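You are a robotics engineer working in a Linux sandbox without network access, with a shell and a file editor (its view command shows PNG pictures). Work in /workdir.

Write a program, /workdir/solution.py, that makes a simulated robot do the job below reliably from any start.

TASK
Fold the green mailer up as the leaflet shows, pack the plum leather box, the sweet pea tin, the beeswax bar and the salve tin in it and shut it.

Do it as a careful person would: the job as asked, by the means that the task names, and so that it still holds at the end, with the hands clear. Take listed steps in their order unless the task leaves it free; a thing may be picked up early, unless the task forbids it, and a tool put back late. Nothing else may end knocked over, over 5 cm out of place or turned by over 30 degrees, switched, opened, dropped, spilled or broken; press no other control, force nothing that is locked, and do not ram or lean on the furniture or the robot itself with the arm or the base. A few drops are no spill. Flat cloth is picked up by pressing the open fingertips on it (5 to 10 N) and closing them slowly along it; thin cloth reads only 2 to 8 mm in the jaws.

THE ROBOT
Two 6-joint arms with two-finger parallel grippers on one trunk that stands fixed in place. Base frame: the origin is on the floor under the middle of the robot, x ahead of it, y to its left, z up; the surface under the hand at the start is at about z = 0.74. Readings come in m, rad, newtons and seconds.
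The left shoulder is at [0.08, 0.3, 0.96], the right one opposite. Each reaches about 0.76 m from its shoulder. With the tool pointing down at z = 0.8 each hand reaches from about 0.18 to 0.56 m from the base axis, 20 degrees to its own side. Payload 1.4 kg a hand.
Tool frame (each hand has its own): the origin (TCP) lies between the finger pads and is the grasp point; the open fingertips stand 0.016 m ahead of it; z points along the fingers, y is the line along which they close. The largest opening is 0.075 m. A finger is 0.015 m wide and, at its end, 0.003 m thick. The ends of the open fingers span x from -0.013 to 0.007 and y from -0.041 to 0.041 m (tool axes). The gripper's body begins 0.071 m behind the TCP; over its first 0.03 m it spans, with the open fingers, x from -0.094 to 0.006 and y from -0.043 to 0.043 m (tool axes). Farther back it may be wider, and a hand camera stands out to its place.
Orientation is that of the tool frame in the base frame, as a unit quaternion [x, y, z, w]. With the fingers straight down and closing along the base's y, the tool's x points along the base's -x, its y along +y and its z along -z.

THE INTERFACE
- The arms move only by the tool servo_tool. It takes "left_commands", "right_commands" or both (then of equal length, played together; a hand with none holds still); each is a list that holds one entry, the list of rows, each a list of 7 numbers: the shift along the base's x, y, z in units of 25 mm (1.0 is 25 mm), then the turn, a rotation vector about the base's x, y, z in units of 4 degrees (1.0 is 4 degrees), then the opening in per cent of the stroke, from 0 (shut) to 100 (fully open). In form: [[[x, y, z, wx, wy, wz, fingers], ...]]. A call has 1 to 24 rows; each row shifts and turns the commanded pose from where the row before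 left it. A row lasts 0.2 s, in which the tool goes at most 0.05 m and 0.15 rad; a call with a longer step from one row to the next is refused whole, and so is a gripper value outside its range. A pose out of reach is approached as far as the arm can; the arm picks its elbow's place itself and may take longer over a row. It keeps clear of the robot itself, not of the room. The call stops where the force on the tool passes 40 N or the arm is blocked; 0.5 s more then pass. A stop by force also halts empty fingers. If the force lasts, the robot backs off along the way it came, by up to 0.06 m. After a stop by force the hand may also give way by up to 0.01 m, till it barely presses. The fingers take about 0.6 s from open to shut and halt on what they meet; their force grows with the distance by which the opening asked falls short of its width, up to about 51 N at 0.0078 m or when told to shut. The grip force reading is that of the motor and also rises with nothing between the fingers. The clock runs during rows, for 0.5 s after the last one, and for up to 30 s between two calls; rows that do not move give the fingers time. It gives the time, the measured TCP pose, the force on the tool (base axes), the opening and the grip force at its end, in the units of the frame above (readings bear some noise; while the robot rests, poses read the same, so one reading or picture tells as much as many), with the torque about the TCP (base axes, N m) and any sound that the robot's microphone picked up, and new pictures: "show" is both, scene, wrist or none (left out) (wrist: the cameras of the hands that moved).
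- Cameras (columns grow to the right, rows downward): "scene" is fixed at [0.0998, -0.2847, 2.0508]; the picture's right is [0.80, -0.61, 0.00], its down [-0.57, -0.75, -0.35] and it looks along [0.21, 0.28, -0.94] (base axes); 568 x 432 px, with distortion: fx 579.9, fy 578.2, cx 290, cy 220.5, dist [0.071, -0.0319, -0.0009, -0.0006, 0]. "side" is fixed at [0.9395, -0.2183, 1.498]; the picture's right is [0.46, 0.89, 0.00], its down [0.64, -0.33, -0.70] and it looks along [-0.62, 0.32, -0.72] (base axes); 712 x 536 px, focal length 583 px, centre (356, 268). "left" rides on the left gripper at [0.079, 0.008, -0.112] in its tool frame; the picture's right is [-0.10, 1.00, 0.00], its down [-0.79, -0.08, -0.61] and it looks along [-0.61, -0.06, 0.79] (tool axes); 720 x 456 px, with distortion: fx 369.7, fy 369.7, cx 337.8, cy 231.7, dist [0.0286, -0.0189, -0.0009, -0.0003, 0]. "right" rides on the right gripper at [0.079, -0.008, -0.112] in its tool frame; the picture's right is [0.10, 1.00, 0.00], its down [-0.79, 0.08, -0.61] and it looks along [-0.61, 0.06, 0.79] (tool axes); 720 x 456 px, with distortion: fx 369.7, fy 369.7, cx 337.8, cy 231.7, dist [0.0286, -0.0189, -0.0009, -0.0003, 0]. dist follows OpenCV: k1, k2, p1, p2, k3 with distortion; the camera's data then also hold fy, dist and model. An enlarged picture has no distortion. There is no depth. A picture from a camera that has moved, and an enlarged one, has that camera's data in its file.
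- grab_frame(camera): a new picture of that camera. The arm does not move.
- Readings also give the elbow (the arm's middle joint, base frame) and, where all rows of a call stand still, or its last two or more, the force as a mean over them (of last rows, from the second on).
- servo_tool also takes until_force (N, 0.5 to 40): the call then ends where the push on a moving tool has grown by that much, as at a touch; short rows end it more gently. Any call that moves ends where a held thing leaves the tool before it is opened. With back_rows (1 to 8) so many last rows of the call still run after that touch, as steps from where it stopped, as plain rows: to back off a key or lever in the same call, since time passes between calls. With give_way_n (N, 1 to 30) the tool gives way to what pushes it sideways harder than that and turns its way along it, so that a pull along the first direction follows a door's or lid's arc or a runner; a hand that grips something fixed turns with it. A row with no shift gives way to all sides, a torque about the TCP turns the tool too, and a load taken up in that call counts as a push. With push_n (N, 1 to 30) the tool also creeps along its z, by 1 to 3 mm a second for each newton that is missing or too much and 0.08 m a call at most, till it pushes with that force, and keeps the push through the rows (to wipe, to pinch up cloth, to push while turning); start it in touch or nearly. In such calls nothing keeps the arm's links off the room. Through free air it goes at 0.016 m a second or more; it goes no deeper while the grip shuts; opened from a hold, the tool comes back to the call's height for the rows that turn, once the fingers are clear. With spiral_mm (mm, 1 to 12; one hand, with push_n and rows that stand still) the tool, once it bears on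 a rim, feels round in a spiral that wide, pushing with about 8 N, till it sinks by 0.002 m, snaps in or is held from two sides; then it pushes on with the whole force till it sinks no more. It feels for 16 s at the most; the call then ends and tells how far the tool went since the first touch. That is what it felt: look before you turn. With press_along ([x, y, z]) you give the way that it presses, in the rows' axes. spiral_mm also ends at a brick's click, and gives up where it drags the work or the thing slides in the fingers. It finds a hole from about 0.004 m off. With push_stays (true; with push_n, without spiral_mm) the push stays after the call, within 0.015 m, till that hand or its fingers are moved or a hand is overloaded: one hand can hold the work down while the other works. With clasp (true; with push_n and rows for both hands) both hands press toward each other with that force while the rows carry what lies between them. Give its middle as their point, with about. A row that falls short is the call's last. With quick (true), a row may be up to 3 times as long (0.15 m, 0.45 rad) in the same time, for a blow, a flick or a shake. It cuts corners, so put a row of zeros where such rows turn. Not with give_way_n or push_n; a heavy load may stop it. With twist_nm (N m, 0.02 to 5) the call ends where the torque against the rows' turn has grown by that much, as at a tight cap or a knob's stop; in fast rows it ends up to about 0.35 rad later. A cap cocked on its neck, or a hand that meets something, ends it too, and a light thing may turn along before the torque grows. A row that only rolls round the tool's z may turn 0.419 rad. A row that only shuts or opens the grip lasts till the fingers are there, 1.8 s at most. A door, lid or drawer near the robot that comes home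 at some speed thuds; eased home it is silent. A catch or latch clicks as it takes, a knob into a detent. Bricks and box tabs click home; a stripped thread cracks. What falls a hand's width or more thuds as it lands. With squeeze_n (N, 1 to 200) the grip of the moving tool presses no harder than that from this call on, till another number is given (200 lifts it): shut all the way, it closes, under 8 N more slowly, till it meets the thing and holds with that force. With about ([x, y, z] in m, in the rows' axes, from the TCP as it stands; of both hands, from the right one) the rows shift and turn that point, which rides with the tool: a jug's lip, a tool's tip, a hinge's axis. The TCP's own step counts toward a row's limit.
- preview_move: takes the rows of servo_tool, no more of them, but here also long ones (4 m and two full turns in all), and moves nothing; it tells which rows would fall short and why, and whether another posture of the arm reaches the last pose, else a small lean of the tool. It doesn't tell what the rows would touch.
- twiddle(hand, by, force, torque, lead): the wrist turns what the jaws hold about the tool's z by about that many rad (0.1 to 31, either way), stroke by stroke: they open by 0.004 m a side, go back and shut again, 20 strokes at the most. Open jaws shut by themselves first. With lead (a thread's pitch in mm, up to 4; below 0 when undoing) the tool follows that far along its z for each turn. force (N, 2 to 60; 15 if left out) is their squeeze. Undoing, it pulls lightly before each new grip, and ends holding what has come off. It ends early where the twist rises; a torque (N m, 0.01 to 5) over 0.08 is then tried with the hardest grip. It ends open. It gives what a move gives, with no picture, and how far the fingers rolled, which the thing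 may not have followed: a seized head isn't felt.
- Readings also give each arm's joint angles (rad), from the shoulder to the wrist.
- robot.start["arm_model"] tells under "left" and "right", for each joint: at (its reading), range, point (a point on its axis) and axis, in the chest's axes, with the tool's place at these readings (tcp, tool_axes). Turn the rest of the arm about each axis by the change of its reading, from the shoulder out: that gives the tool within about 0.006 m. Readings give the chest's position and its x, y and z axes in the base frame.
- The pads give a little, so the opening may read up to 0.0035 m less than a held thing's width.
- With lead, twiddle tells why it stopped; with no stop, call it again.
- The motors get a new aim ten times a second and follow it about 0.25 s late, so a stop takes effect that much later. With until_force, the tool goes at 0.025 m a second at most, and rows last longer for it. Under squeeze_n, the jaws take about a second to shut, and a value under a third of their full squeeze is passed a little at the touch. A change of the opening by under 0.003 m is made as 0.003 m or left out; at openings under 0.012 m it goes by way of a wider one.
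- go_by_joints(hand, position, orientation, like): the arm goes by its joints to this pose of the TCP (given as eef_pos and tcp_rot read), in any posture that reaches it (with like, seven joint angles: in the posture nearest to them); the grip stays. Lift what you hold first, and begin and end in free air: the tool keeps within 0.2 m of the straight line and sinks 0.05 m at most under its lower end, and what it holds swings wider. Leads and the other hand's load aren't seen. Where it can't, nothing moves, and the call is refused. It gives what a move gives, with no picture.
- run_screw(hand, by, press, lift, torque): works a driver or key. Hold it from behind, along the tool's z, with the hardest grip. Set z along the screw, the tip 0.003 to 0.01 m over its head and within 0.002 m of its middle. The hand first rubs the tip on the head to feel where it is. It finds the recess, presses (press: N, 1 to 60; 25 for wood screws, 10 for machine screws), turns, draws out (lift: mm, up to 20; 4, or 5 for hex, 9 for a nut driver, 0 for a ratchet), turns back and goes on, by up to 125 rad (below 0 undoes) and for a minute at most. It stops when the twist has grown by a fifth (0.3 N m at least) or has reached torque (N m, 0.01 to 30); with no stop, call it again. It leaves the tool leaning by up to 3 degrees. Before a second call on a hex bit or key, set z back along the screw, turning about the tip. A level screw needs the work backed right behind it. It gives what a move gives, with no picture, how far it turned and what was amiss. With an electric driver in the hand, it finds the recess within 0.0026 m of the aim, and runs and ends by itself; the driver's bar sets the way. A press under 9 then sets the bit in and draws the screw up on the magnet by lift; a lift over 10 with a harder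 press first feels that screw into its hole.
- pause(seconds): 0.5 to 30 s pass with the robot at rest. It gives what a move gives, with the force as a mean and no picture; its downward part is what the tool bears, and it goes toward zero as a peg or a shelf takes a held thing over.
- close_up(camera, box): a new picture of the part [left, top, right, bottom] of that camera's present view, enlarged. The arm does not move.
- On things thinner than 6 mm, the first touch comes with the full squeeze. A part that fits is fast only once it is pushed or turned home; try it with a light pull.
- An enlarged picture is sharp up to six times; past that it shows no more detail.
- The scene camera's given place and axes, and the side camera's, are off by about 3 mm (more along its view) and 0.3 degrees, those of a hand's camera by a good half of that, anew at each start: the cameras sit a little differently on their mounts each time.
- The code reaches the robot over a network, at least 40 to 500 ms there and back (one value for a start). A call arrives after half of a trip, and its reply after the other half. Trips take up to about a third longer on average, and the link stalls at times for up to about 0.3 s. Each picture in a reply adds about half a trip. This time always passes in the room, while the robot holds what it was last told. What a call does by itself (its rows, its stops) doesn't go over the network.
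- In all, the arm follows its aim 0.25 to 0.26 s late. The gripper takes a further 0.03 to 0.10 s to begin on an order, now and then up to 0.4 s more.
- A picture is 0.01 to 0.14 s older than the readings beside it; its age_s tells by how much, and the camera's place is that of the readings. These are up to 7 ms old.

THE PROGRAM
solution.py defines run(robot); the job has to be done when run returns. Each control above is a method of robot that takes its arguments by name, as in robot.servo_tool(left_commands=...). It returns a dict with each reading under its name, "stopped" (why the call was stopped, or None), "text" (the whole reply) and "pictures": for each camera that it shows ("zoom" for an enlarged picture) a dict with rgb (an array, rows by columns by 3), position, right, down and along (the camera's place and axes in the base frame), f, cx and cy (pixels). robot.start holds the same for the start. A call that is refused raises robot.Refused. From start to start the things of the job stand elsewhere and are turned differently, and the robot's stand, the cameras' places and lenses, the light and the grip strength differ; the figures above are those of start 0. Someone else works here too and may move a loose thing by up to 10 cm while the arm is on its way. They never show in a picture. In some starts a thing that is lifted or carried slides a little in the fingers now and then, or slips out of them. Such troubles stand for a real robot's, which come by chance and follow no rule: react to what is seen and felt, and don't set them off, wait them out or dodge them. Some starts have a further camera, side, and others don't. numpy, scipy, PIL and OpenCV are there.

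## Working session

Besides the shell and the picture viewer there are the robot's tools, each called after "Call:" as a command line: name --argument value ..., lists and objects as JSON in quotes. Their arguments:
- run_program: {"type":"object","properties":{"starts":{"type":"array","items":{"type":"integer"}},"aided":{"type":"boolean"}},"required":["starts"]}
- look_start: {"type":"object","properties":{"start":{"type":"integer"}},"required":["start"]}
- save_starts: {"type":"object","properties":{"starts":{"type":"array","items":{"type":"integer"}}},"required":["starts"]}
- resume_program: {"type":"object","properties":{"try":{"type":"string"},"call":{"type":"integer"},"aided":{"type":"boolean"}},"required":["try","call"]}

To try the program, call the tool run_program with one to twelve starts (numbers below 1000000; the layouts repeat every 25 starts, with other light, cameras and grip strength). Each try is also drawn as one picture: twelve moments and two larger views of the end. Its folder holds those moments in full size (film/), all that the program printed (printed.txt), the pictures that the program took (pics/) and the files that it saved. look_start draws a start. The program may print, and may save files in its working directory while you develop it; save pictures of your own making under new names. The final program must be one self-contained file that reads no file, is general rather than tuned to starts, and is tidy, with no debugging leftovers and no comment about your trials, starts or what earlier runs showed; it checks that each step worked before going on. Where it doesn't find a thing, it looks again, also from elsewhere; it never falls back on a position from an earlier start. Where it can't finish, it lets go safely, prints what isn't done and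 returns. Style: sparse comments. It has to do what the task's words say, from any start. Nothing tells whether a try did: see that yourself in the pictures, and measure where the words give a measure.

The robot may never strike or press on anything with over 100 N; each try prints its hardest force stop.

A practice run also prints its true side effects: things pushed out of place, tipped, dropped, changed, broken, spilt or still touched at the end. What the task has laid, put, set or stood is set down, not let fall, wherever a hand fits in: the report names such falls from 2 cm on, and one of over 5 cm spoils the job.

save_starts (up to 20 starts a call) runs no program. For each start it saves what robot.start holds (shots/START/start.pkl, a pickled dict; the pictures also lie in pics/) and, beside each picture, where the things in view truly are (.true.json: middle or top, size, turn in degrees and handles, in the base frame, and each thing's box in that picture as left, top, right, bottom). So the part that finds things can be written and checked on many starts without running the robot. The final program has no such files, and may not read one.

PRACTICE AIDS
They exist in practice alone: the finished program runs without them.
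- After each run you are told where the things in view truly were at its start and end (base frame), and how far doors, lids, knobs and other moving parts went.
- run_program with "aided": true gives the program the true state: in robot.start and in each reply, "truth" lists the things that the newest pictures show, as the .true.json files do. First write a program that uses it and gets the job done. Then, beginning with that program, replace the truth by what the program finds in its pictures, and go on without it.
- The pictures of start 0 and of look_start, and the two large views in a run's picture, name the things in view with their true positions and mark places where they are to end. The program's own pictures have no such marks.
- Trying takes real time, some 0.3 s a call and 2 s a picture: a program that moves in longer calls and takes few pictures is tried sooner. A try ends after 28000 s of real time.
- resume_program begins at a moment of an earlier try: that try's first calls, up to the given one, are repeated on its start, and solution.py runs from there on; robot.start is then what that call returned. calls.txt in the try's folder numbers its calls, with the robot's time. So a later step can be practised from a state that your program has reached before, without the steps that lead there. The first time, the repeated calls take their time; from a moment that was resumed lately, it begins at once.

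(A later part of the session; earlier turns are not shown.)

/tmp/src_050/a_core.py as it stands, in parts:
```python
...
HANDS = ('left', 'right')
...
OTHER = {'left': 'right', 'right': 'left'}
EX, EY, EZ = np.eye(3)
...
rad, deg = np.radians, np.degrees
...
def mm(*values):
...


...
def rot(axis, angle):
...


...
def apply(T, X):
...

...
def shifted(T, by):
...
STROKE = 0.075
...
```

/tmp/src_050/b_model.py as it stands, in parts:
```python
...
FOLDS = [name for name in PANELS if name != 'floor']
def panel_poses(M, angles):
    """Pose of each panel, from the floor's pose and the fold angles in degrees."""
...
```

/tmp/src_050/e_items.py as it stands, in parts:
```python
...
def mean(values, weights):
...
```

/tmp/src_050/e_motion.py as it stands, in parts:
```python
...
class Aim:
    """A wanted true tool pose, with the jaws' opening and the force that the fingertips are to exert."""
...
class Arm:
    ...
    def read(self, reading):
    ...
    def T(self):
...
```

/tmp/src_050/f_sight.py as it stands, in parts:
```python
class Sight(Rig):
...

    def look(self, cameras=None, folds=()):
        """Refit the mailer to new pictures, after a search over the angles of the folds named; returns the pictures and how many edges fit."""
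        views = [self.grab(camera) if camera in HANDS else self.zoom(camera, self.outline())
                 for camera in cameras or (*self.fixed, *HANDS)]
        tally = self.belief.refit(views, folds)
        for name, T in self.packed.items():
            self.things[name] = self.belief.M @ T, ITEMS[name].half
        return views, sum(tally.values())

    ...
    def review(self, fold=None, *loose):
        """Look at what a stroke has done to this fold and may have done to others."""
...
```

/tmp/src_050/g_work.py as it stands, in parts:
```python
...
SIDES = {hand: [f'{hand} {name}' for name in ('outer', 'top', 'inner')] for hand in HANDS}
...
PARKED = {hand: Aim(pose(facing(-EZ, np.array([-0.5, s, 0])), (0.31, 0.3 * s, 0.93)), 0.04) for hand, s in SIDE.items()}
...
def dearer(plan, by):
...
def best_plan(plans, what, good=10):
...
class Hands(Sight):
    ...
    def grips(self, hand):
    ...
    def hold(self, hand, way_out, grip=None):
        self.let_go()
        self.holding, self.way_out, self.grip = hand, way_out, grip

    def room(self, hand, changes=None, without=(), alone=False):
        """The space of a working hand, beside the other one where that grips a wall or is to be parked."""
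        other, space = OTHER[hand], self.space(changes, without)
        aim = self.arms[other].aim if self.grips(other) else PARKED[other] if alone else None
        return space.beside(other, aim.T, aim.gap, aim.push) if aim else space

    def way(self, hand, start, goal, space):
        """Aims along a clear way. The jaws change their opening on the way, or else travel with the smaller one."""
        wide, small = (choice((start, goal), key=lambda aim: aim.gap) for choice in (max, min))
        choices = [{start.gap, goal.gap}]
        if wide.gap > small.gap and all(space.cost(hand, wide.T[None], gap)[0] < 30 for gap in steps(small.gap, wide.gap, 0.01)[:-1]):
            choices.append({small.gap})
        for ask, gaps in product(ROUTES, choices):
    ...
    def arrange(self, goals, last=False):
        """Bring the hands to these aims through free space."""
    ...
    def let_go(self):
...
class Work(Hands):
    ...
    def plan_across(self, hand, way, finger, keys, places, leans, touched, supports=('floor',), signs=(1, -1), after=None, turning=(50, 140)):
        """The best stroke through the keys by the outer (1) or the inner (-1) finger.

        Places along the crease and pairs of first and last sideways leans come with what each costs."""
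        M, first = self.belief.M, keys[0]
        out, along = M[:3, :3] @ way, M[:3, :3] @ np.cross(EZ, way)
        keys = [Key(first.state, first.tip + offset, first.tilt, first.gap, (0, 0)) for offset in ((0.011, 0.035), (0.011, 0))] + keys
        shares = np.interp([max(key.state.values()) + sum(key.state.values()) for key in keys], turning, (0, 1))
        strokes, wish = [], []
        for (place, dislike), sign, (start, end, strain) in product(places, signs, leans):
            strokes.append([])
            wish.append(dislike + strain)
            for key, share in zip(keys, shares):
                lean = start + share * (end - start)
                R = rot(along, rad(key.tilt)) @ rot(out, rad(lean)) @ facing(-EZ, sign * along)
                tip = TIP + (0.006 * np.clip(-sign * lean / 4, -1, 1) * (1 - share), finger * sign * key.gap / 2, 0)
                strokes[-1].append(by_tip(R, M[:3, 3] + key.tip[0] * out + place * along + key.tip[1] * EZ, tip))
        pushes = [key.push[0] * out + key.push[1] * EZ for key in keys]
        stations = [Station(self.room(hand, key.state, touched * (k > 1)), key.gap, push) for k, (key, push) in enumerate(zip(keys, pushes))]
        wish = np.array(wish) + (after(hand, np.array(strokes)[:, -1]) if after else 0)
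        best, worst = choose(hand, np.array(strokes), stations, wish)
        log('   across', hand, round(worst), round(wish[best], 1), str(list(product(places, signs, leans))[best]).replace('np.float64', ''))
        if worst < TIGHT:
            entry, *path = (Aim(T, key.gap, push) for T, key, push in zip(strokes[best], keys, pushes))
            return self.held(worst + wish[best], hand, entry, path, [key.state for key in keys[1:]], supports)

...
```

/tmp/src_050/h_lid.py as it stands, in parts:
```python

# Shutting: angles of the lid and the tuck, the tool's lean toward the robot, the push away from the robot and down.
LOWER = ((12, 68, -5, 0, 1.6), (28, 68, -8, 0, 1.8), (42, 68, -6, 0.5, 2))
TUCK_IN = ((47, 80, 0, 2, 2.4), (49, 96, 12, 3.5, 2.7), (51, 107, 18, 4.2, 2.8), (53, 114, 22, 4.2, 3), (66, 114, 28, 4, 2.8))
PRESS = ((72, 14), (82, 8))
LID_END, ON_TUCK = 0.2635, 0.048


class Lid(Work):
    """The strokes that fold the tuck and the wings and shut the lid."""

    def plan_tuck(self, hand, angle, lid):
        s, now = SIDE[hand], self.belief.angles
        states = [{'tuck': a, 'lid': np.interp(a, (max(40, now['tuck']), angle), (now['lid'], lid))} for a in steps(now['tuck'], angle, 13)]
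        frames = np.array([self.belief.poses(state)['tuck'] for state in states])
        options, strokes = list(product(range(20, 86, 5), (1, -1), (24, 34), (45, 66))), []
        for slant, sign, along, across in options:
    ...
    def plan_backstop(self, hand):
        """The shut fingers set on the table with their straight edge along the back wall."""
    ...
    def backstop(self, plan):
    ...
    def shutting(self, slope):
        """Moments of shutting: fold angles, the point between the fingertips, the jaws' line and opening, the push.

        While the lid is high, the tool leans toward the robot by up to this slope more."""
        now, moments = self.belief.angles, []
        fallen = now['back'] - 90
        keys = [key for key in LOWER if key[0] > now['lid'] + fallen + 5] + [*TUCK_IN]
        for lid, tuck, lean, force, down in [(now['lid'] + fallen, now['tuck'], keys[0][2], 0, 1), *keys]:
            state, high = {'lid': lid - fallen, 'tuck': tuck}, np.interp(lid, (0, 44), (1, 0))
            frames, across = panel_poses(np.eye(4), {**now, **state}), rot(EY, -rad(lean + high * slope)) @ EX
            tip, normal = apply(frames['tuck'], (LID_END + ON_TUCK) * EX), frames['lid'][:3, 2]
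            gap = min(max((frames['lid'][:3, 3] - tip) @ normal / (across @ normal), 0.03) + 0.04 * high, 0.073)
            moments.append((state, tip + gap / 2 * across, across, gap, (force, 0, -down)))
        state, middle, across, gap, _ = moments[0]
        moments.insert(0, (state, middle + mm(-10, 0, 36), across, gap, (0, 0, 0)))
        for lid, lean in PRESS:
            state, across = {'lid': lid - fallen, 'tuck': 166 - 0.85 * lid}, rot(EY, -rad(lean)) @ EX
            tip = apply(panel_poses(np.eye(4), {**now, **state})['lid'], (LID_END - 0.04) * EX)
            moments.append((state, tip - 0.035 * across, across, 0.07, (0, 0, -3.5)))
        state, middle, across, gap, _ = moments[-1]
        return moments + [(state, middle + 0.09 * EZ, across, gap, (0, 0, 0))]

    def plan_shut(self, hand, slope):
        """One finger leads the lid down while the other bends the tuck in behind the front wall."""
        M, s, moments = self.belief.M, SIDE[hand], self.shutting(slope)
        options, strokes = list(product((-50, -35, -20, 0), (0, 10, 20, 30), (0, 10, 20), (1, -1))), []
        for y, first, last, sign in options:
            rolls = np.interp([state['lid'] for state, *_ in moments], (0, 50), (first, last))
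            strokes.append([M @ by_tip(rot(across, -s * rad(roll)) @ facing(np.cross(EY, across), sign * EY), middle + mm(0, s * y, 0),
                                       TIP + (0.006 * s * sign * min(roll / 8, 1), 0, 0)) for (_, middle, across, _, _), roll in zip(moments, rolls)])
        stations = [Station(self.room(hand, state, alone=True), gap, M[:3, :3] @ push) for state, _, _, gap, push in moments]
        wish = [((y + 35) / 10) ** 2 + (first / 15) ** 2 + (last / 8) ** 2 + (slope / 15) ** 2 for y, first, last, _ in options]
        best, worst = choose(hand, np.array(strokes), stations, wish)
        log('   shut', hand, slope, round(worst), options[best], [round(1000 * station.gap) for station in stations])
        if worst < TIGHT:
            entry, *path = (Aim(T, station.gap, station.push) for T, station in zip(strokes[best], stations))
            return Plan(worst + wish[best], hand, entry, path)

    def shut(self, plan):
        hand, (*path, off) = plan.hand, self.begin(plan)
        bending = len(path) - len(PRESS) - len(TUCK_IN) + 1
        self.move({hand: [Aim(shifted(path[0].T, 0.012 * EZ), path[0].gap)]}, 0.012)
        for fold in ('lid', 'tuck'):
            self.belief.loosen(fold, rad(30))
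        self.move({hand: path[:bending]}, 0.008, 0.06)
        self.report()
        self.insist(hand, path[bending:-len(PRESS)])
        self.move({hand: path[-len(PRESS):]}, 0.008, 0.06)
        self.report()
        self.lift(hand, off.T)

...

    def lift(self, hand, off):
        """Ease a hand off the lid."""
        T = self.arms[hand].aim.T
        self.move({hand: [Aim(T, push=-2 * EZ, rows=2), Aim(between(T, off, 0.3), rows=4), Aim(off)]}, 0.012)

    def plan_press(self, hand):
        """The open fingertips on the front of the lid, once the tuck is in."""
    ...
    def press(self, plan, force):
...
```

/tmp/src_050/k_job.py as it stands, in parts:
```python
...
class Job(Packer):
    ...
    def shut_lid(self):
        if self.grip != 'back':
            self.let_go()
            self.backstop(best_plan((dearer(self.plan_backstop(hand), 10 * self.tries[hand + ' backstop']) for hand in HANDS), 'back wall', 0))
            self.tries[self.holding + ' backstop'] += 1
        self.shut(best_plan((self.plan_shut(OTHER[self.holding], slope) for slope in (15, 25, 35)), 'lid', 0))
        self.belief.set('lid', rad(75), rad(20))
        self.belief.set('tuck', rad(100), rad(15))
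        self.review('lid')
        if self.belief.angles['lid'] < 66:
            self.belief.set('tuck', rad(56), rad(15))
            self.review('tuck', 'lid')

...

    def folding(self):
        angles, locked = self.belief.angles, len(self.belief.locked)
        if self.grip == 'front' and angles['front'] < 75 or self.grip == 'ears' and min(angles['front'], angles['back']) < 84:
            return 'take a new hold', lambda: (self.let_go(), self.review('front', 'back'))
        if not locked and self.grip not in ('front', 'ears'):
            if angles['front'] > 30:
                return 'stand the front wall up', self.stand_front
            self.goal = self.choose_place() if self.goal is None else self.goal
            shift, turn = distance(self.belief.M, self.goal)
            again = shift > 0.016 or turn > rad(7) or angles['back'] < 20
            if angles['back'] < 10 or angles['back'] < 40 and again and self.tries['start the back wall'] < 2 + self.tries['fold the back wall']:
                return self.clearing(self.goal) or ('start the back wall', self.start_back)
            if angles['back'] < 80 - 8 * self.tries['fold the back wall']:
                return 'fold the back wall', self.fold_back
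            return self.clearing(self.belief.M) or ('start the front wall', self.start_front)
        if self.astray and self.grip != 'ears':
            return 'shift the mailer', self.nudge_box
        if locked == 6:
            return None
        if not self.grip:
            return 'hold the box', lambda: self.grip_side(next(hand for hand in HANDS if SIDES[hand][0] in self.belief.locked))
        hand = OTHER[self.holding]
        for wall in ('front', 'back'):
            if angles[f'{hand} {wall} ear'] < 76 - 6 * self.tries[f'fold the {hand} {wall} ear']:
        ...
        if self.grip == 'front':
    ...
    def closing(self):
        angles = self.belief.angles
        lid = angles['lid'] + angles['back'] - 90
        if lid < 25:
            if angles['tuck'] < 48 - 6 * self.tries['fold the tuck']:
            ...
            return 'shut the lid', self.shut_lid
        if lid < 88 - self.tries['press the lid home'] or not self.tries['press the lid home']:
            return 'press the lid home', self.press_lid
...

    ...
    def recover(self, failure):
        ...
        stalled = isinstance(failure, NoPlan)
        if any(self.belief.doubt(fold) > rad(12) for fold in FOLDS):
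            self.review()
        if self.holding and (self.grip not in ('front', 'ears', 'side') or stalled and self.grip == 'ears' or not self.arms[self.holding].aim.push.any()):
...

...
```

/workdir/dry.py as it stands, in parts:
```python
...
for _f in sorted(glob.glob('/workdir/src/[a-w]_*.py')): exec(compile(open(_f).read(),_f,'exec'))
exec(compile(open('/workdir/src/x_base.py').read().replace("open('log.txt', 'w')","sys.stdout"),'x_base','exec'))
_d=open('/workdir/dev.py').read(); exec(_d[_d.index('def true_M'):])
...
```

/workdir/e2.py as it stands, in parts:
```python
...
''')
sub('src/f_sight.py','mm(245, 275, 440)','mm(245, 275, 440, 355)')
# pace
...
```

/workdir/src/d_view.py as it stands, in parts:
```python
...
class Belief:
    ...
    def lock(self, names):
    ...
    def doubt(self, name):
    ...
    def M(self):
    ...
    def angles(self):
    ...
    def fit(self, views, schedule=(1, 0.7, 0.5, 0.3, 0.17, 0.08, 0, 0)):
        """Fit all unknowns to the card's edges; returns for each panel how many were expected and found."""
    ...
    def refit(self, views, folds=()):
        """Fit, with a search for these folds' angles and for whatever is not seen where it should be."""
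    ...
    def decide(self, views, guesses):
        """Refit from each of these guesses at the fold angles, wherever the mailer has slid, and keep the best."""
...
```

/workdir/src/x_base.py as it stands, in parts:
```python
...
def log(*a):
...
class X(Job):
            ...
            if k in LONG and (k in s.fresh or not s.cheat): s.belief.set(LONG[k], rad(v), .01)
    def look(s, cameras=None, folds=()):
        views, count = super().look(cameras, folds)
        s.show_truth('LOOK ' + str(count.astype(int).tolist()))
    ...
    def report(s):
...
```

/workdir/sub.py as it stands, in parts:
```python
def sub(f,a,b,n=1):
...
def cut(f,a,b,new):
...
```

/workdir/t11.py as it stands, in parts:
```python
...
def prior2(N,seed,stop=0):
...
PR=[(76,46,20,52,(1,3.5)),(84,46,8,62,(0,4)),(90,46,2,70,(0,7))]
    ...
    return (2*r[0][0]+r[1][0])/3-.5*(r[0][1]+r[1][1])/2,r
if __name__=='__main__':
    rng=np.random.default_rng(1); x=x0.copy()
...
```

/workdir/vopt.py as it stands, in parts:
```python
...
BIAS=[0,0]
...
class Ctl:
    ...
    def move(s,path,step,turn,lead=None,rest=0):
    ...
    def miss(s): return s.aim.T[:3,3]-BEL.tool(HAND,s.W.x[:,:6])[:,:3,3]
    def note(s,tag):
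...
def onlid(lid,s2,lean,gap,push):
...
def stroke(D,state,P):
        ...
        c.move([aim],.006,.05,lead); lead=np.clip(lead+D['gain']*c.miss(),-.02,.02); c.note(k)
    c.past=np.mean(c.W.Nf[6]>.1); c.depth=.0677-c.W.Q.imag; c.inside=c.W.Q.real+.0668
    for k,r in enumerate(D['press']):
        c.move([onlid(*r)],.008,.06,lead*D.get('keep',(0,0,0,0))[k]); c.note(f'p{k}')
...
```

```bash
cd /workdir && sed -E 's/np.float64//g; s/^([0-9]+) \[[^]]*\]/\1/' t11.txt; sed -n 485,526p src/g_work.py; grep -n "BOX_PLACE" src/*.py | head -3; sed -n '/^def choose/,/^def route/p' src/c_space.py
```

```text
0 {'s1': 40.3, 's1b': 47.0, 'lowt': 68.0, 'l2': 44.8, 't2': 113.5, 'n2': 12.2, 'l3': 56.2, 't3': 113.3, 'n3': 23.4, 'l4': 70.6, 't4': 112.1, 'n4': 31.6, 'fx': 4.3, 'fz': 3.2, 'extra': -0.7, 'gain': 0.8} ((0.9596666666666667), [((0.96), (0.008)), ((0.968), (0.004))])
1 {'s1': 41.7, 's1b': 46.9, 'lowt': 66.2, 'l2': 45.0, 't2': 114.5, 'n2': 13.3, 'l3': 58.7, 't3': 115.0, 'n3': 23.6, 'l4': 71.1, 't4': 111.5, 'n4': 31.8, 'fx': 4.5, 'fz': 3.1, 'extra': -2.8, 'gain': 0.9} ((0.9676666666666667), [((0.972), (0.008)), ((0.968), (0.004))])
2 {'s1': 39.9, 's1b': 48.6, 'lowt': 67.4, 'l2': 45.3, 't2': 112.9, 'n2': 13.6, 'l3': 55.7, 't3': 114.2, 'n3': 22.0, 'l4': 68.4, 't4': 112.1, 'n4': 31.6, 'fx': 4.8, 'fz': 2.9, 'extra': -2.7, 'gain': 0.9} ((0.9723333333333333), [((0.972), (0.0)), ((0.976), (0.004))])
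3 {'s1': 41.6, 's1b': 48.6, 'lowt': 68.5, 'l2': 44.6, 't2': 113.5, 'n2': 11.2, 'l3': 56.3, 't3': 114.1, 'n3': 23.0, 'l4': 68.1, 't4': 110.0, 'n4': 31.6, 'fx': 4.9, 'fz': 2.9, 'extra': -1.8, 'gain': 0.8} ((0.9576666666666667), [((0.956), (0.016)), ((0.976), (0.004))])
4 {'s1': 40.3, 's1b': 49.3, 'lowt': 66.7, 'l2': 44.9, 't2': 113.7, 'n2': 10.9, 'l3': 57.0, 't3': 113.3, 'n3': 22.7, 'l4': 67.7, 't4': 108.8, 'n4': 31.8, 'fx': 4.8, 'fz': 2.9, 'extra': -3.3, 'gain': 0.9} ((0.9706666666666667), [((0.968), (0.012)), ((0.988), (0.004))])
            for force in (14, 26, 30, 30):
                T = self.pinch(hand, 50) if force > 14 else T
                if arm.gap < 0.005:
                    break
                self.report()
                low, arm.contact = palm_down(T), PALM
                self.bear(hand, [Aim(T, 0, rows=2), Aim(low, 0, -10 * EZ, 4)], force, squeeze_n=6)
                self.report()
                if self.clicks >= clicks + 2:
                    break
                self.move({hand: [Aim(low, 0, -2 * EZ), Aim(T, 0, rows=2)]})
        finally:
            if self.clicks == clicks:
                arm.contact = TIP
                self.move({hand: [Aim(T, 0.04, rows=3), Aim(shifted(T, 0.03 * EZ)), Aim(shifted(T, 0.1 * EZ), SPAN)]}, 0.015, squeeze_n=200)
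                for name in SIDES[hand]:
                    self.belief.set(name, rad(rest_after(90)), rad(10))
            else:
                self.belief.lock(SIDES[hand])
        if self.clicks > clicks:
            self.bear(hand, [Aim(low, 0, -8 * EZ, 2)], CLAMP, squeeze_n=30)
            self.hold(hand, 0.075 * EZ, 'side')

    def bear(self, hand, path, force, **options):
        """Follow a path and press down at its end, with as much of this force as the robot allows."""
        for force in range(force, 9, -4):
            with suppress(TooNear, Stopped):
                return self.move({hand: path + [Aim(path[-1].T, push=-force * EZ, rows=max(0.25 * force - 2, 1))]}, 0.004, rest=2, **options)

    def plan_astride(self, hand):
        """The open jaws lowered over a folded side wall."""
        options = list(product((42, 34, 50, 26, 58), (-12, -24, 0, -36)))
        poses = self.belief.M @ np.array([by_tip(rot(EY, -rad(lean)) @ DOWN, mm(x, SIDE[hand] * 104.5, 42)) for lean, x in options])
        strokes = np.stack([pose(p=0.05 * EZ) @ poses, poses, poses], 1)
        stations = [Station(self.room(hand), 0.036), Station(self.room(hand, None, SIDES[hand]), 0.036),
                    Station(self.space(None, SIDES[hand] + [f'{hand} wing']), 0.01, -CLAMP * EZ)]
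        best, worst = choose(hand, strokes, stations, [abs(lean - 41) / 5 + abs(x + 14) / 10 for lean, x in options])
        log('   astride', hand, round(worst), options[best])
        if worst < TIGHT:
            return Plan(worst, hand, Aim(strokes[best, 0], 0.036), [Aim(poses[best], 0.036)])

    def grip_side(self, hand):
src/i_pack.py:8:BOX_PLACE = pose(p=(0.41, 0, TABLE_Z))
src/i_pack.py:9:BUILT = {'floor': BOX_PLACE, **{name: 90 for name in FOLDS if 'lid' not in PANELS[name].chain}}
src/k_job.py:224:        self.goal = BOX_PLACE
def choose(hand, strokes, stations, wish):
    """The best of several whole strokes (stroke, station, 4, 4), and its worst cost."""
    worst, total = np.zeros(len(strokes)), np.array(wish, float)
    for k, station in enumerate(stations):
        live = np.flatnonzero(worst < 400)
        cost = station.space.cost(hand, strokes[live, k], station.gap, push=station.push)
        worst[live] = np.maximum(worst[live], cost)
        total[live] += cost / len(stations)
    best = np.argmin(total + worst)
    return best, worst[best]


def joint_line(hand, A, B, belief, step=0.02):
    a, b = np.clip(belief.joints(hand, np.array([A, B])), Q_MIN, Q_MAX)
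    shift, turn = distance(A, B)
    n = int(np.ceil(max(shift, 0.22 * turn, 0.2 * np.abs(a - b).max(), step) / step))
    return belief.tool(hand, a + np.arange(1, n + 1)[:, None] / n * (b - a))


def route(hand, A, B, gaps, space, extra, tries):
```

```bash
cd /workdir && pkill -f t11.py; export OMP_NUM_THREADS=1 && python3 - <<'EOF'
from sub import *
sub('vopt.py',"c.past=np.mean(c.W.Nf[6]>.1);","c.m=c.miss(); c.l=lead.copy(); c.lid=deg(c.W.x[:,6]); c.jam=c.W.Nf[6]>.1; c.past=np.mean(c.W.Nf[6]>.1);")
sub('vopt.py',"    for k,r in enumerate(D['press']):","    if D.get('onemove'): c.move([onlid(*r) for r in D['press']],.008,.06,0*lead); c.note('p')\n    for k,r in enumerate(D['press'] if not D.get('onemove') else ()):")
EOF
cat > t12.py <<'EOF'
exec(open('/workdir/t11.py').read().replace("__name__=='__main__'","0"))
B=dict(s1=lambda l:np.interp(l,(0,45),(40.5,48)),lower=[(12,67,-5,0,1.6,-2),(28,67,-8,0,1.8,-2),(42,67,-6,.5,2,-2)],
  tuck=[(45,80,-2,2,2.4,-2),(45,98,6,4.1,2.7,-2),(45,113,12,5,2.9,-2),(57,113,23,4.7,2.9,-2),(69,111,31,4.4,2.9,-2)],again=0,gain=.85,press=PR)
if __name__=='__main__':
  for b in ((.0015,0),(.006,0),(-.003,0)):
    BIAS[:]=b; print(b)
    for st in ((0,50),(18,70),(46,69)):
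        c=stroke(B,st,prior2(300,7,.1)); m=c.m*1000
        print(st,c.ok.mean().round(2),c.past.round(2),'miss ok',np.quantile(m[c.ok][:,[0,2]],(.005,.02,.5),axis=0).T.round().tolist(),'jam',m[c.jam][:5,[0,2]].round().tolist(),'box',np.quantile(c.W.bmin,.02).round(3),flush=True)
EOF
(python3 t12.py > t12.txt 2>&1 &) ; python3 - <<'EOF'
from sub import *
f='src/h_lid.py'
cut(f,"# Shutting: angles","class Lid(Work)","""# Shutting: angles of the lid and the tuck, the tool's lean toward the robot, the push away from the robot and down.
LOWER = ((12, 67, -5, 0, 1.6), (28, 67, -8, 0, 1.8), (42, 67, -6, 0.5, 2))
TUCK_IN = ((45, 80, -2, 2, 2.4), (45, 98, 6, 4.1, 2.7), (45, 113, 12, 5, 2.9), (57, 113, 23, 4.7, 2.9), (69, 111, 31, 4.4, 2.9))
PRESS = ((76, 101, 20, 1, 3.5), (84, 95, 8, 0, 4), (90, 90, 2, 0, 7))
LID_END = 0.2635
# How the lid may stand after a try at shutting it.
OUTCOMES = ({'lid': 88, 'tuck': 92}, {'lid': 48, 'tuck': 69}, {'lid': 16, 'tuck': 66})


""")
cut(f,"        now, moments = self.belief.angles, []","    def plan_shut","""        now, moments = self.belief.angles, []
        keys = [key for key in LOWER if key[0] > now['lid'] + 5] + [*TUCK_IN]
        on_tuck, on_lid = (LID_END + np.interp(now['lid'], (0, 45), (0.0405, 0.048))) * EX, (LID_END - 0.046) * EX
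        for k, (lid, tuck, lean, force, down) in enumerate([(now['lid'], now['tuck'], keys[0][2], 0, 1), *keys, *PRESS]):
            state, high = {'lid': lid, 'tuck': tuck}, np.interp(lid, (0, 44), (1, 0))
            frames, across = panel_poses(np.eye(4), {**now, **state}), rot(EY, -rad(lean + high * slope)) @ EX
            if k <= len(keys):
                tip, normal = apply(frames['tuck'], on_tuck), frames['lid'][:3, 2]
                gap = min(max((frames['lid'][:3, 3] - tip) @ normal / (across @ normal), 0.03) + 0.04 * high - 0.002, 0.073)
                middle = tip + gap / 2 * across
            else:
                gap = np.interp(lid, (76, 90), (0.052, 0.07))
                middle = apply(frames['lid'], on_lid) - gap / 2 * across
            moments.append((state, middle, across, gap, (force, 0, -down)))
        entry, off = ((state, middle + shift, across, gap, (0, 0, 0))
                      for (state, middle, across, gap, _), shift in ((moments[0], mm(-10, 0, 36)), (moments[-1], 0.09 * EZ)))
        return [entry, *moments, off]

""")
EOF
sleep 200; cat t12.txt
```

```text
(0.0015, 0)
(0, 50) 0.95 0.0 miss ok [[-10.0, -7.0, 0.0], [-8.0, -7.0, -0.0]] jam [] box -0.005
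(18, 70) 1.0 0.0 miss ok [[-4.0, -2.0, 2.0], [-8.0, -7.0, -1.0]] jam [] box -0.002
(46, 69) 0.96 0.0 miss ok [[-6.0, -3.0, 0.0], [-5.0, -4.0, -0.0]] jam [] box -0.0
(0.006, 0)
(0, 50) 0.92 0.04 miss ok [[-11.0, -10.0, -0.0], [-11.0, -9.0, -1.0]] jam [[-6.0, -12.0], [-8.0, -12.0], [-10.0, -12.0], [-21.0, -16.0], [-7.0, -11.0]] box -0.006
(18, 70) 0.99 0.02 miss ok [[-6.0, -4.0, 2.0], [-10.0, -8.0, -1.0]] jam [[-5.0, -7.0], [-6.0, -12.0], [-11.0, -12.0], [-5.0, -10.0], [-8.0, -12.0]] box -0.002
(46, 69) 0.96 0.0 miss ok [[-7.0, -5.0, 0.0], [-6.0, -5.0, 0.0]] jam [[-6.0, -4.0]] box -0.0
(-0.003, 0)
(0, 50) 0.88 0.0 miss ok [[-6.0, -4.0, 0.0], [-9.0, -5.0, -0.0]] jam [] box -0.004
(18, 70) 0.99 0.0 miss ok [[-4.0, -2.0, 1.0], [-8.0, -7.0, -2.0]] jam [] box -0.002
(46, 69) 0.95 0.0 miss ok [[-3.0, -2.0, 0.0], [-8.0, -6.0, -2.0]] jam [] box -0.001
```

```bash
cd /workdir && python3 - <<'EOF'
from sub import *
f='src/h_lid.py'
sub(f,"(moments[-1], 0.09 * EZ)","(moments[-1], 0.11 * EZ)")
cut(f,"        self.insist(hand, path[bending:-len(PRESS)])","    def lift(self","""        if self.insist(hand, path[bending:-len(PRESS)]) > 0.016:
            jammed = self.arms[hand].T
            return self.move({hand: [Aim(jammed, STROKE, rows=4), Aim(shifted(jammed, 0.09 * EZ))]}, 0.012)
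        for aim in path[-len(PRESS):]:
            self.move({hand: [aim]}, 0.008, 0.06)
            self.report()
        self.lift(hand, off.T)

    def insist(self, hand, path):
        \"\"\"Follow a path aim by aim, each time making up for what the hand has been pushed off it; returns the last miss.\"\"\"
        lead = np.zeros(3)
        for aim in path:
            self.move({hand: [Aim(shifted(aim.T, lead), aim.gap, aim.push)]}, 0.006, 0.05)
            miss = (aim.T - self.arms[hand].T)[:3, 3]
            lead = np.clip(lead + 0.85 * miss, -0.02, 0.02)
            log('      lead', (lead @ self.belief.M[:3, :3] * 1000).round(1), 'miss', (miss @ self.belief.M[:3, :3] * 1000).round(1))
            self.report()
        return np.linalg.norm(miss[::2])

""")
f='src/f_sight.py'
sub(f,'''    def look(self, cameras=None, folds=()):
        """Refit the mailer to new pictures, after a search over the angles of the folds named; returns the pictures and how many edges fit."""''','''    def look(self, cameras=None, folds=(), guesses=()):
        """Refit the mailer to new pictures, after a search over these folds or guesses; returns the pictures and how many edges fit."""''')
sub(f,"tally = self.belief.refit(views, folds)","tally = self.belief.decide(views, guesses) if guesses else self.belief.refit(views, folds)")
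sub('src/x_base.py',"def look(s, cameras=None, folds=()):\n        views, count = super().look(cameras, folds)","def look(s, *a, **k):\n        views, count = super().look(*a, **k)")
f='src/k_job.py'
cut(f,"        if self.grip != 'back':\n            self.let_go()\n            self.backstop","    def folding(self)","""        self.let_go()
        self.backstop(best_plan((dearer(self.plan_backstop(hand), 10 * self.tries[hand + ' backstop']) for hand in HANDS), 'back wall', 0))
        self.tries[self.holding + ' backstop'] += 1
        self.shut(best_plan((self.plan_shut(OTHER[self.holding], slope) for slope in (15, 25, 35)), 'lid', 0))
        self.look(guesses=OUTCOMES)

    def press_lid(self):
        self.press(best_plan((self.plan_press(hand) for hand in HANDS if not self.grips(hand)), 'lid'), 8 + 4 * self.tries['press the lid home'])
        self.look(guesses=OUTCOMES[:2])

    def stand_back(self):
        self.arrange(PARKED)
        self.look(guesses=OUTCOMES[:2])

""")
sub(f,"""        angles = self.belief.angles
        lid = angles['lid'] + angles['back'] - 90
        if lid < 25:""","""        angles = self.belief.angles
        lid = angles['lid']
        if lid < 25:""")
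sub(f,"if lid < 88 - self.tries['press the lid home'] or not self.tries['press the lid home']:","if lid < 90 - 1.5 * self.tries['press the lid home']:")
sub(f,"        if locked == 6:\n            return None","        if 'back' in self.belief.locked:\n            return None")
sub(f,"angles, locked = self.belief.angles, len(self.belief.locked)","angles, locked = self.belief.angles, self.belief.locked")
sub(f,"        if 'back' in self.belief.locked:\n            return None","        if 'back' in locked:\n            return None")
sub(f,"""        if any(self.belief.doubt(fold) > rad(12) for fold in FOLDS):
            self.review()""","""        if 'back' in self.belief.locked and self.belief.doubt('lid') > rad(12):
            self.look(guesses=OUTCOMES)
        elif any(self.belief.doubt(fold) > rad(12) for fold in FOLDS):
            self.review()""")
sub('src/g_work.py',"""                self.belief.lock(SIDES[hand])
""","""                self.belief.lock(SIDES[hand] + ['front', 'back'] * bool(self.belief.locked))
""")
EOF
sed -n '/def plan_flap/,/def bear/p' src/g_work.py; sed -n '/def pry/,/def plan_push/p' src/g_work.py | head -40; grep -n "lift the left side" -A26 runs/050_start204/log.txt | sed -E 's/ ?[LR](be|fe|wing):[-0-9?()]+//g' | cut -c1-170 | head -60
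```

```text
    def plan_flap(self, hand):
        """The fingertip lies flat on the table as it meets the edge, and leans clear of the wing once that is up."""
        outer, top, inner = SIDES[hand]
        way = SIDE[hand] * EY
        keys = self.edge_keys(outer, inner, 0.2483 * way, way, 1, (0, 4, 9, 16, 24, 33, 44, 56), ((10, 35, 60), (4.2, 2.8, 1.5)),
                              ((9, 56), (0, 12)), ([0], [6]), ([0], [60]), (top, inner))
        leans = [(-SIDE[hand] * a, -SIDE[hand] * b, (a / 0.8) ** 2 + ((b - a) / 12) ** 2) for a in (0, 4, 8) for b in range(-8, 33, 8)]
        return self.plan_across(hand, way, 1, keys, [(x, 0) for x in mm(-16, -8, 0, 8, 16)], leans, SIDES[hand], turning=(33, 110))

    def plan_side(self, hand):
        outer, top, inner = SIDES[hand]
        way = SIDE[hand] * EY
        keys = self.edge_keys(outer, inner, 0.2483 * way, way, -1, steps(self.belief.angles[outer], 80, 12), ((35, 60), (2.2, 1.4)),
                              ([0], [24]), ([0], [11]), ((35, 70), (52, 70)), (top, inner))
        for first, second, radius, tilt, force, drag, outside in ROLL:
            state = {outer: 90, top: first, inner: second}
            frame = panel_poses(np.eye(4), state)[inner]
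            tip = apply(frame, (0.1831 + radius / 1000) * way)
            u, push = tip @ way + 0.003 * (first < 70), force * frame[:3, 2] + drag * frame[:3, :3] @ way
            keys.append(Key(state, (u, tip[2]), tilt, min(outside / 1000 - u, 0.07), (min(push @ way, 0), push[2])))
        places = [(-SIDE[hand] * x, ((x - 0.02) / 0.008) ** 2) for x in mm(12, 20, 27, 34)]
        leans = [(-SIDE[hand] * a, -SIDE[hand] * b, ((b - a) / 12) ** 2 + ((b - 42) / 3) ** 2) for a in range(0, 33, 8) for b in (39, 42, 45)]
        touched = [outer, top, inner, f'{hand} front ear', f'{hand} back ear']
        return self.plan_across(hand, way, -1, keys, places, leans, touched, signs=[SIDE[hand]], after=self.cramp)

    def cramp(self, hand, T):
        """How much the robot's stand is in the way of a press with the palm from these poses."""
        q = self.belief.joints(hand, palm_down(T))
        room = stand_room(*body(hand, q + give(hand, q, -26 * EZ, PALM), 0.01, COARSE))
        return np.minimum((500 * np.maximum(STAND_MARGIN - room, 0)) ** 2, 60)

    def roll_side(self, plan):
        """Pry a side up, roll its inner wall over and squeeze it home; this hand then grips the side."""
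        hand, arc = plan.hand, self.meet(plan)
        out = SIDE[hand] * self.belief.M[:3, 1]
        if not arc:
            return self.leave(hand, out)
        for fold in SIDES[hand]:
            self.belief.loosen(fold, rad(25))
        self.move({hand: arc[:-4]}, 0.012)
        self.report()
        self.move({hand: arc[-4:]}, 0.007)
        self.report()
        self.seat(hand)

    def pinch(self, hand, squeeze):
        """Shut the jaws on a side wall; returns the pose into which the wall has drawn them."""
        arm, across = self.arms[hand], self.belief.M[:3, 1]
        self.move({hand: [Aim(arm.aim.T, 0)]}, rest=2, squeeze_n=squeeze)
        return shifted(arm.aim.T, across * ((arm.T - arm.aim.T)[:3, 3] @ across))

    def seat(self, hand):
        """Pinch a rolled side shut and press its tabs home with the palm; this hand then grips the side."""
        arm, clicks = self.arms[hand], self.clicks
        for name, angle in zip(SIDES[hand], (90, 90, 80)):
            self.belief.set(name, rad(angle), rad(4))
        T = arm.aim.T
        try:
            for force in (14, 26, 30, 30):
                T = self.pinch(hand, 50) if force > 14 else T
                if arm.gap < 0.005:
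                    break
                self.report()
                low, arm.contact = palm_down(T), PALM
                self.bear(hand, [Aim(T, 0, rows=2), Aim(low, 0, -10 * EZ, 4)], force, squeeze_n=6)
                self.report()
                if self.clicks >= clicks + 2:
                    break
                self.move({hand: [Aim(low, 0, -2 * EZ), Aim(T, 0, rows=2)]})
        finally:
            if self.clicks == clicks:
                arm.contact = TIP
                self.move({hand: [Aim(T, 0.04, rows=3), Aim(shifted(T, 0.03 * EZ)), Aim(shifted(T, 0.1 * EZ), SPAN)]}, 0.015, squeeze_n=200)
                for name in SIDES[hand]:
                    self.belief.set(name, rad(rest_after(90)), rad(10))
            else:
                self.belief.lock(SIDES[hand] + ['front', 'back'] * bool(self.belief.locked))
        if self.clicks > clicks:
            self.bear(hand, [Aim(low, 0, -8 * EZ, 2)], CLAMP, squeeze_n=30)
            self.hold(hand, 0.075 * EZ, 'side')

    def bear(self, hand, path, force, **options):
    def pry(self, plan, fold):
        """Lift a flat panel by the friction of a finger pad against its edge."""
        arc = self.meet(plan)
        if arc:
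            self.belief.loosen(fold, rad(15))
            self.move({plan.hand: arc}, 0.009)
            self.report()
        self.leave(plan.hand, SIDE[plan.hand] * self.belief.M[:3, 1])

    def plan_grip(self, hand):
        """A grip on the front wall, from its present slant to upright."""
        M, s, now = self.belief.M, SIDE[hand], self.belief.angles['front']
        axis, strokes, wish = (PANELS['front'].point, EY), [], []
        for y, lean, steeper in product((45, 60, 75), (8, 16, 24), (0, 5, 10)):
            upright = by_tip(rot(EX, -s * rad(lean)) @ facing(-EZ, s * EY), mm(-66.5, s * y, 41))
            arc = [hinge(*axis, rad(a - 90)) @ upright for a in np.linspace(max(now, min(now + 25 + 0.8 * steeper, 62 + steeper)), 87, 4)]
            first = by_tip(arc[0][:3, :3], apply(hinge(*axis, rad(now - 90)) @ upright, TIP))
            strokes.append(M @ [shifted(first, -0.05 * first[:3, 2]), first, *arc])
            wish.append(((y - 60) / 10) ** 2 + ((lean - 16) / 5) ** 2 + (steeper / 2.5) ** 2)
        stations = [Station(self.room(hand, None, without, True), 0.04) for without in ([], ['front'])]
        stations += [Station(self.space({'front': a}, ['front']), 0, -CLAMP * EZ * (a > 86)) for a in np.linspace(max(now, 65), 87, 4)]
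        best, worst = choose(hand, np.array(strokes), stations, wish)
        log('   grip', hand, round(worst), best)
        if worst < TIGHT:
            entry, first, *arc = strokes[best]
            return Plan(worst, hand, Aim(entry, 0.04), [Aim(first, 0.04)] + [Aim(T, 0, -3 * EZ) for T in arc])

    def grip_front(self, plan):
        """Grip the front wall and stand it upright; this hand then holds the mailer."""
        hand, (first, shut, *arc) = plan.hand, self.begin(plan)
        self.move({hand: [Aim(shifted(first.T, -0.03 * first.T[:3, 2]))]}, 0.012)
        self.settle([hand], 0.004)
        self.move({hand: [first]}, 0.012)
        self.move({hand: [Aim(first.T, 0.018), Aim(shut.T, 0, -EZ, 3)]}, rest=2, squeeze_n=40)
        self.let_go()
        self.arrange({OTHER[hand]: PARKED[OTHER[hand]]}, True)
        self.move({hand: arc + [Aim(arc[-1].T, 0, -CLAMP * EZ)]}, 0.008, 0.06)
        self.hold(hand, -0.045 * arc[-1].T[:3, 2], 'front')
        self.belief.set('front', rad(87), rad(3))

190:STEP 12 lift the left side 1 place [ 0.384 -0.012  1.968] right ears
191-CHECKPOINT 12 176 t=315.9 15:30:42 cpu 66
192-   across left 1 7.1 (((0.016), 0), 1, (0, -32, 7.111111111111111))
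193-177 325s l [-16, 230, 39] e[0, 0, 1] F[-1, 1, -3] g60  
194-   LOOK [117, 102] 178 325s dM [-0.7, -0.4] -0.1  back:89 front:87
195-179 326s l [-17, 230, 11] e[-1, 1, 0] F[1, 1, 2] g60  
196-180 328s l [-19, 230, 3] e[-3, 1, 0] F[1, 0, 6] g60  
197-181 330s l [-20, 224, 2] e[-3, 5, -1] F[-3, 7, 3] g60  
198-   miss [-3.4  5.1 -1.4]
199-182 334s l [-21, 120, 119] e[-1, -1, 0] F[-2, 4, -1] g60  
200-   MID 183 334s dM [-0.7, -0.4] -0.1  Linner:14(0) Louter:37(-0) Ltop:53(1) back:89 front:87
201-      force left [ 0.2 -1.4 -0.4] ff [-0.  -1.7 -0.5]
202-184 336s l [-19, 134, 153] e[0, -1, 4] F[-2, 0, -3] g60  
203-   LOOK [751, 627] 188 336s dM [-0.8, -0.2] 0.1  Linner:14?(5) Louter:37?(10) Ltop:53?(6) back:89 front:87
204-   spot beeswax bar left 0.0 [81, -56, 0, -49]
205-   spot beeswax bar right 0.0 [81, -56, 0, -49]
206-   spot beeswax bar scene 0.35 [-5, 3, 0, 19]
207-   spot beeswax bar side 0.0 [81, -56, 0, -49]
208-   spot sweet pea tin left 0.07 [-135, 25, 0, -86]
209-   spot sweet pea tin right 0.0 [-177, 22, 0, 67]
210-   spot sweet pea tin scene 0.1 [-284, 30, 0, -77]
211-   spot sweet pea tin side -0.04 [-238, -90, 0, 59]
212:STEP 13 lift the left side 2 place [ 0.384 -0.012  1.938] right ears
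213-CHECKPOINT 13 192 t=336.0 15:32:11 cpu 70
214-   across left 3 7.1 (((0.016), 0), 1, (0, -32, 7.111111111111111))
215-193 345s l [-18, 227, 36] e[-2, 0, -2] F[0, 0, 2] g60  
216-   LOOK [104, 49] 194 345s dM [-0.9, -0.4] 0.1  Linner:-0(5) Louter:11 Ltop:23(7) back:89 front:87
217-   LOOK [730, 639] 198 345s dM [-0.7, -0.3] 0.0  Linner:-0(10) Louter:11 Ltop:23(12) back:89 front:87
218-199 349s l [-17, 227, 11] e[-1, -1, 0] F[0, 0, 3] g60  
219-200 350s l [-17, 226, 3] e[-1, -1, 0] F[0, 0, 4] g60  
220-201 352s l [-17, 208, 4] e[-1, -7, 0] F[-4, 3, 3] g60  
221-   miss [-0.8 -7.3  0.4]
222-202 356s l [-16, 108, 121] e[0, -2, 0] F[-2, 5, 0] g60  
223-   MID 203 356s dM [-1.7, -1.3] 0.0 tilt5 Linner:5(10) Louter:55(12) Ltop:38(12) Router:5(-1) back:89 front:87
224-      force left [ 0.2 -1.5 -0.5] ff [-0.  -1.7 -0.5]
225-204 358s l [-19, 127, 148] e[-2, 4, -2] F[-1, 0, -3] g60  
226-   LOOK [787, 420] 208 358s dM [-3.0, -1.5] 0.5 tilt5 Linner:4(12) Louter:55?(58) Ltop:32(12) Router:5(-1) back:89 front:88
227-STEP 14 fold the left side 1 place [ 0.385 -0.011  1.508] right ears
228-CHECKPOINT 14 208 t=358.3 15:33:35 cpu 80
229-   across left 0 1.4 (((-0.02), (0.0)), 1, (-32, -39, 1.340277777777778))
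230-209 370s l [18, 201, 134] e[-2, 0, -1] F[0, -1, 2] g64  
231-   LOOK [62, 4] 210 370s dM [-2.9, -1.3] 0.5 tilt3 Linner:1(11) Louter:55?(57) Ltop:24(12) Router:3(-1) back:89 front:88
232-   LOOK [724, 492] 214 370s dM [-1.8, -0.8] 0.2 tilt3 Linner:1(10) Louter:55?(28) Ltop:24(11) Router:3(-1) Rtop:0?(2) back:89 front:88
233-215 377s l [18, 202, 106] e[-2, 1, -2] F[0, 1, 2] g64  
234-216 379s l [18, 201, 99] e[-2, 1, -1] F[1, 0, 2] g64  
235-217 382s l [20, 144, 44] e[0, 37, -11] F[0, 8, 5] g54  
236-   MID 218 382s dM [-1.8, -0.8] 0.2  Linner:8(10) Louter:21(28) Ltop:71(11) Rtop:0?(2) back:89 front:88
237-      force left [-3.4 -5.  -0.6] ff [ 0.   0.  -4.6]
238-219 384s l [17, 160, 16] e[-3, 52, -5] F[1, 10, 5] g18  
--
249:STEP 15 lift the left side 3 place [ 0.382 -0.022  3.145] right ears
250-CHECKPOINT 15 230 t=394.2 15:36:21 cpu 90
251-   across left 0 4.0 (((0.008), 0), 1, (0, -24, 4.0))
252-231 403s l [-6, 178, 94] e[2, -2, 3] F[-3, 1, 1] g60  
253-   LOOK [100, 88] 232 403s dM [0.4, -0.4] -0.3  Linner:1(36) Louter:11(8) Ltop:66(38) Rtop:0?(2) back:91? front:90
254-233 405s l [-12, 183, 62] e[-4, 2, -3] F[1, 0, 2] g60  
255-234 406s l [-12, 182, 62] e[-4, 2, -2] F[-3, 2, 0] g60  
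256-235 407s l [-4, 178, 67] e[4, -2, 3] F[-4, 2, 1] g60  
257-236 408s l [-9, 181, 55] e[-1, 1, -1] F[0, 0, 2] g60  
258-237 412s l [-8, 64, 105] e[0, -9, 1] F[-4, 4, -1] g60  
```

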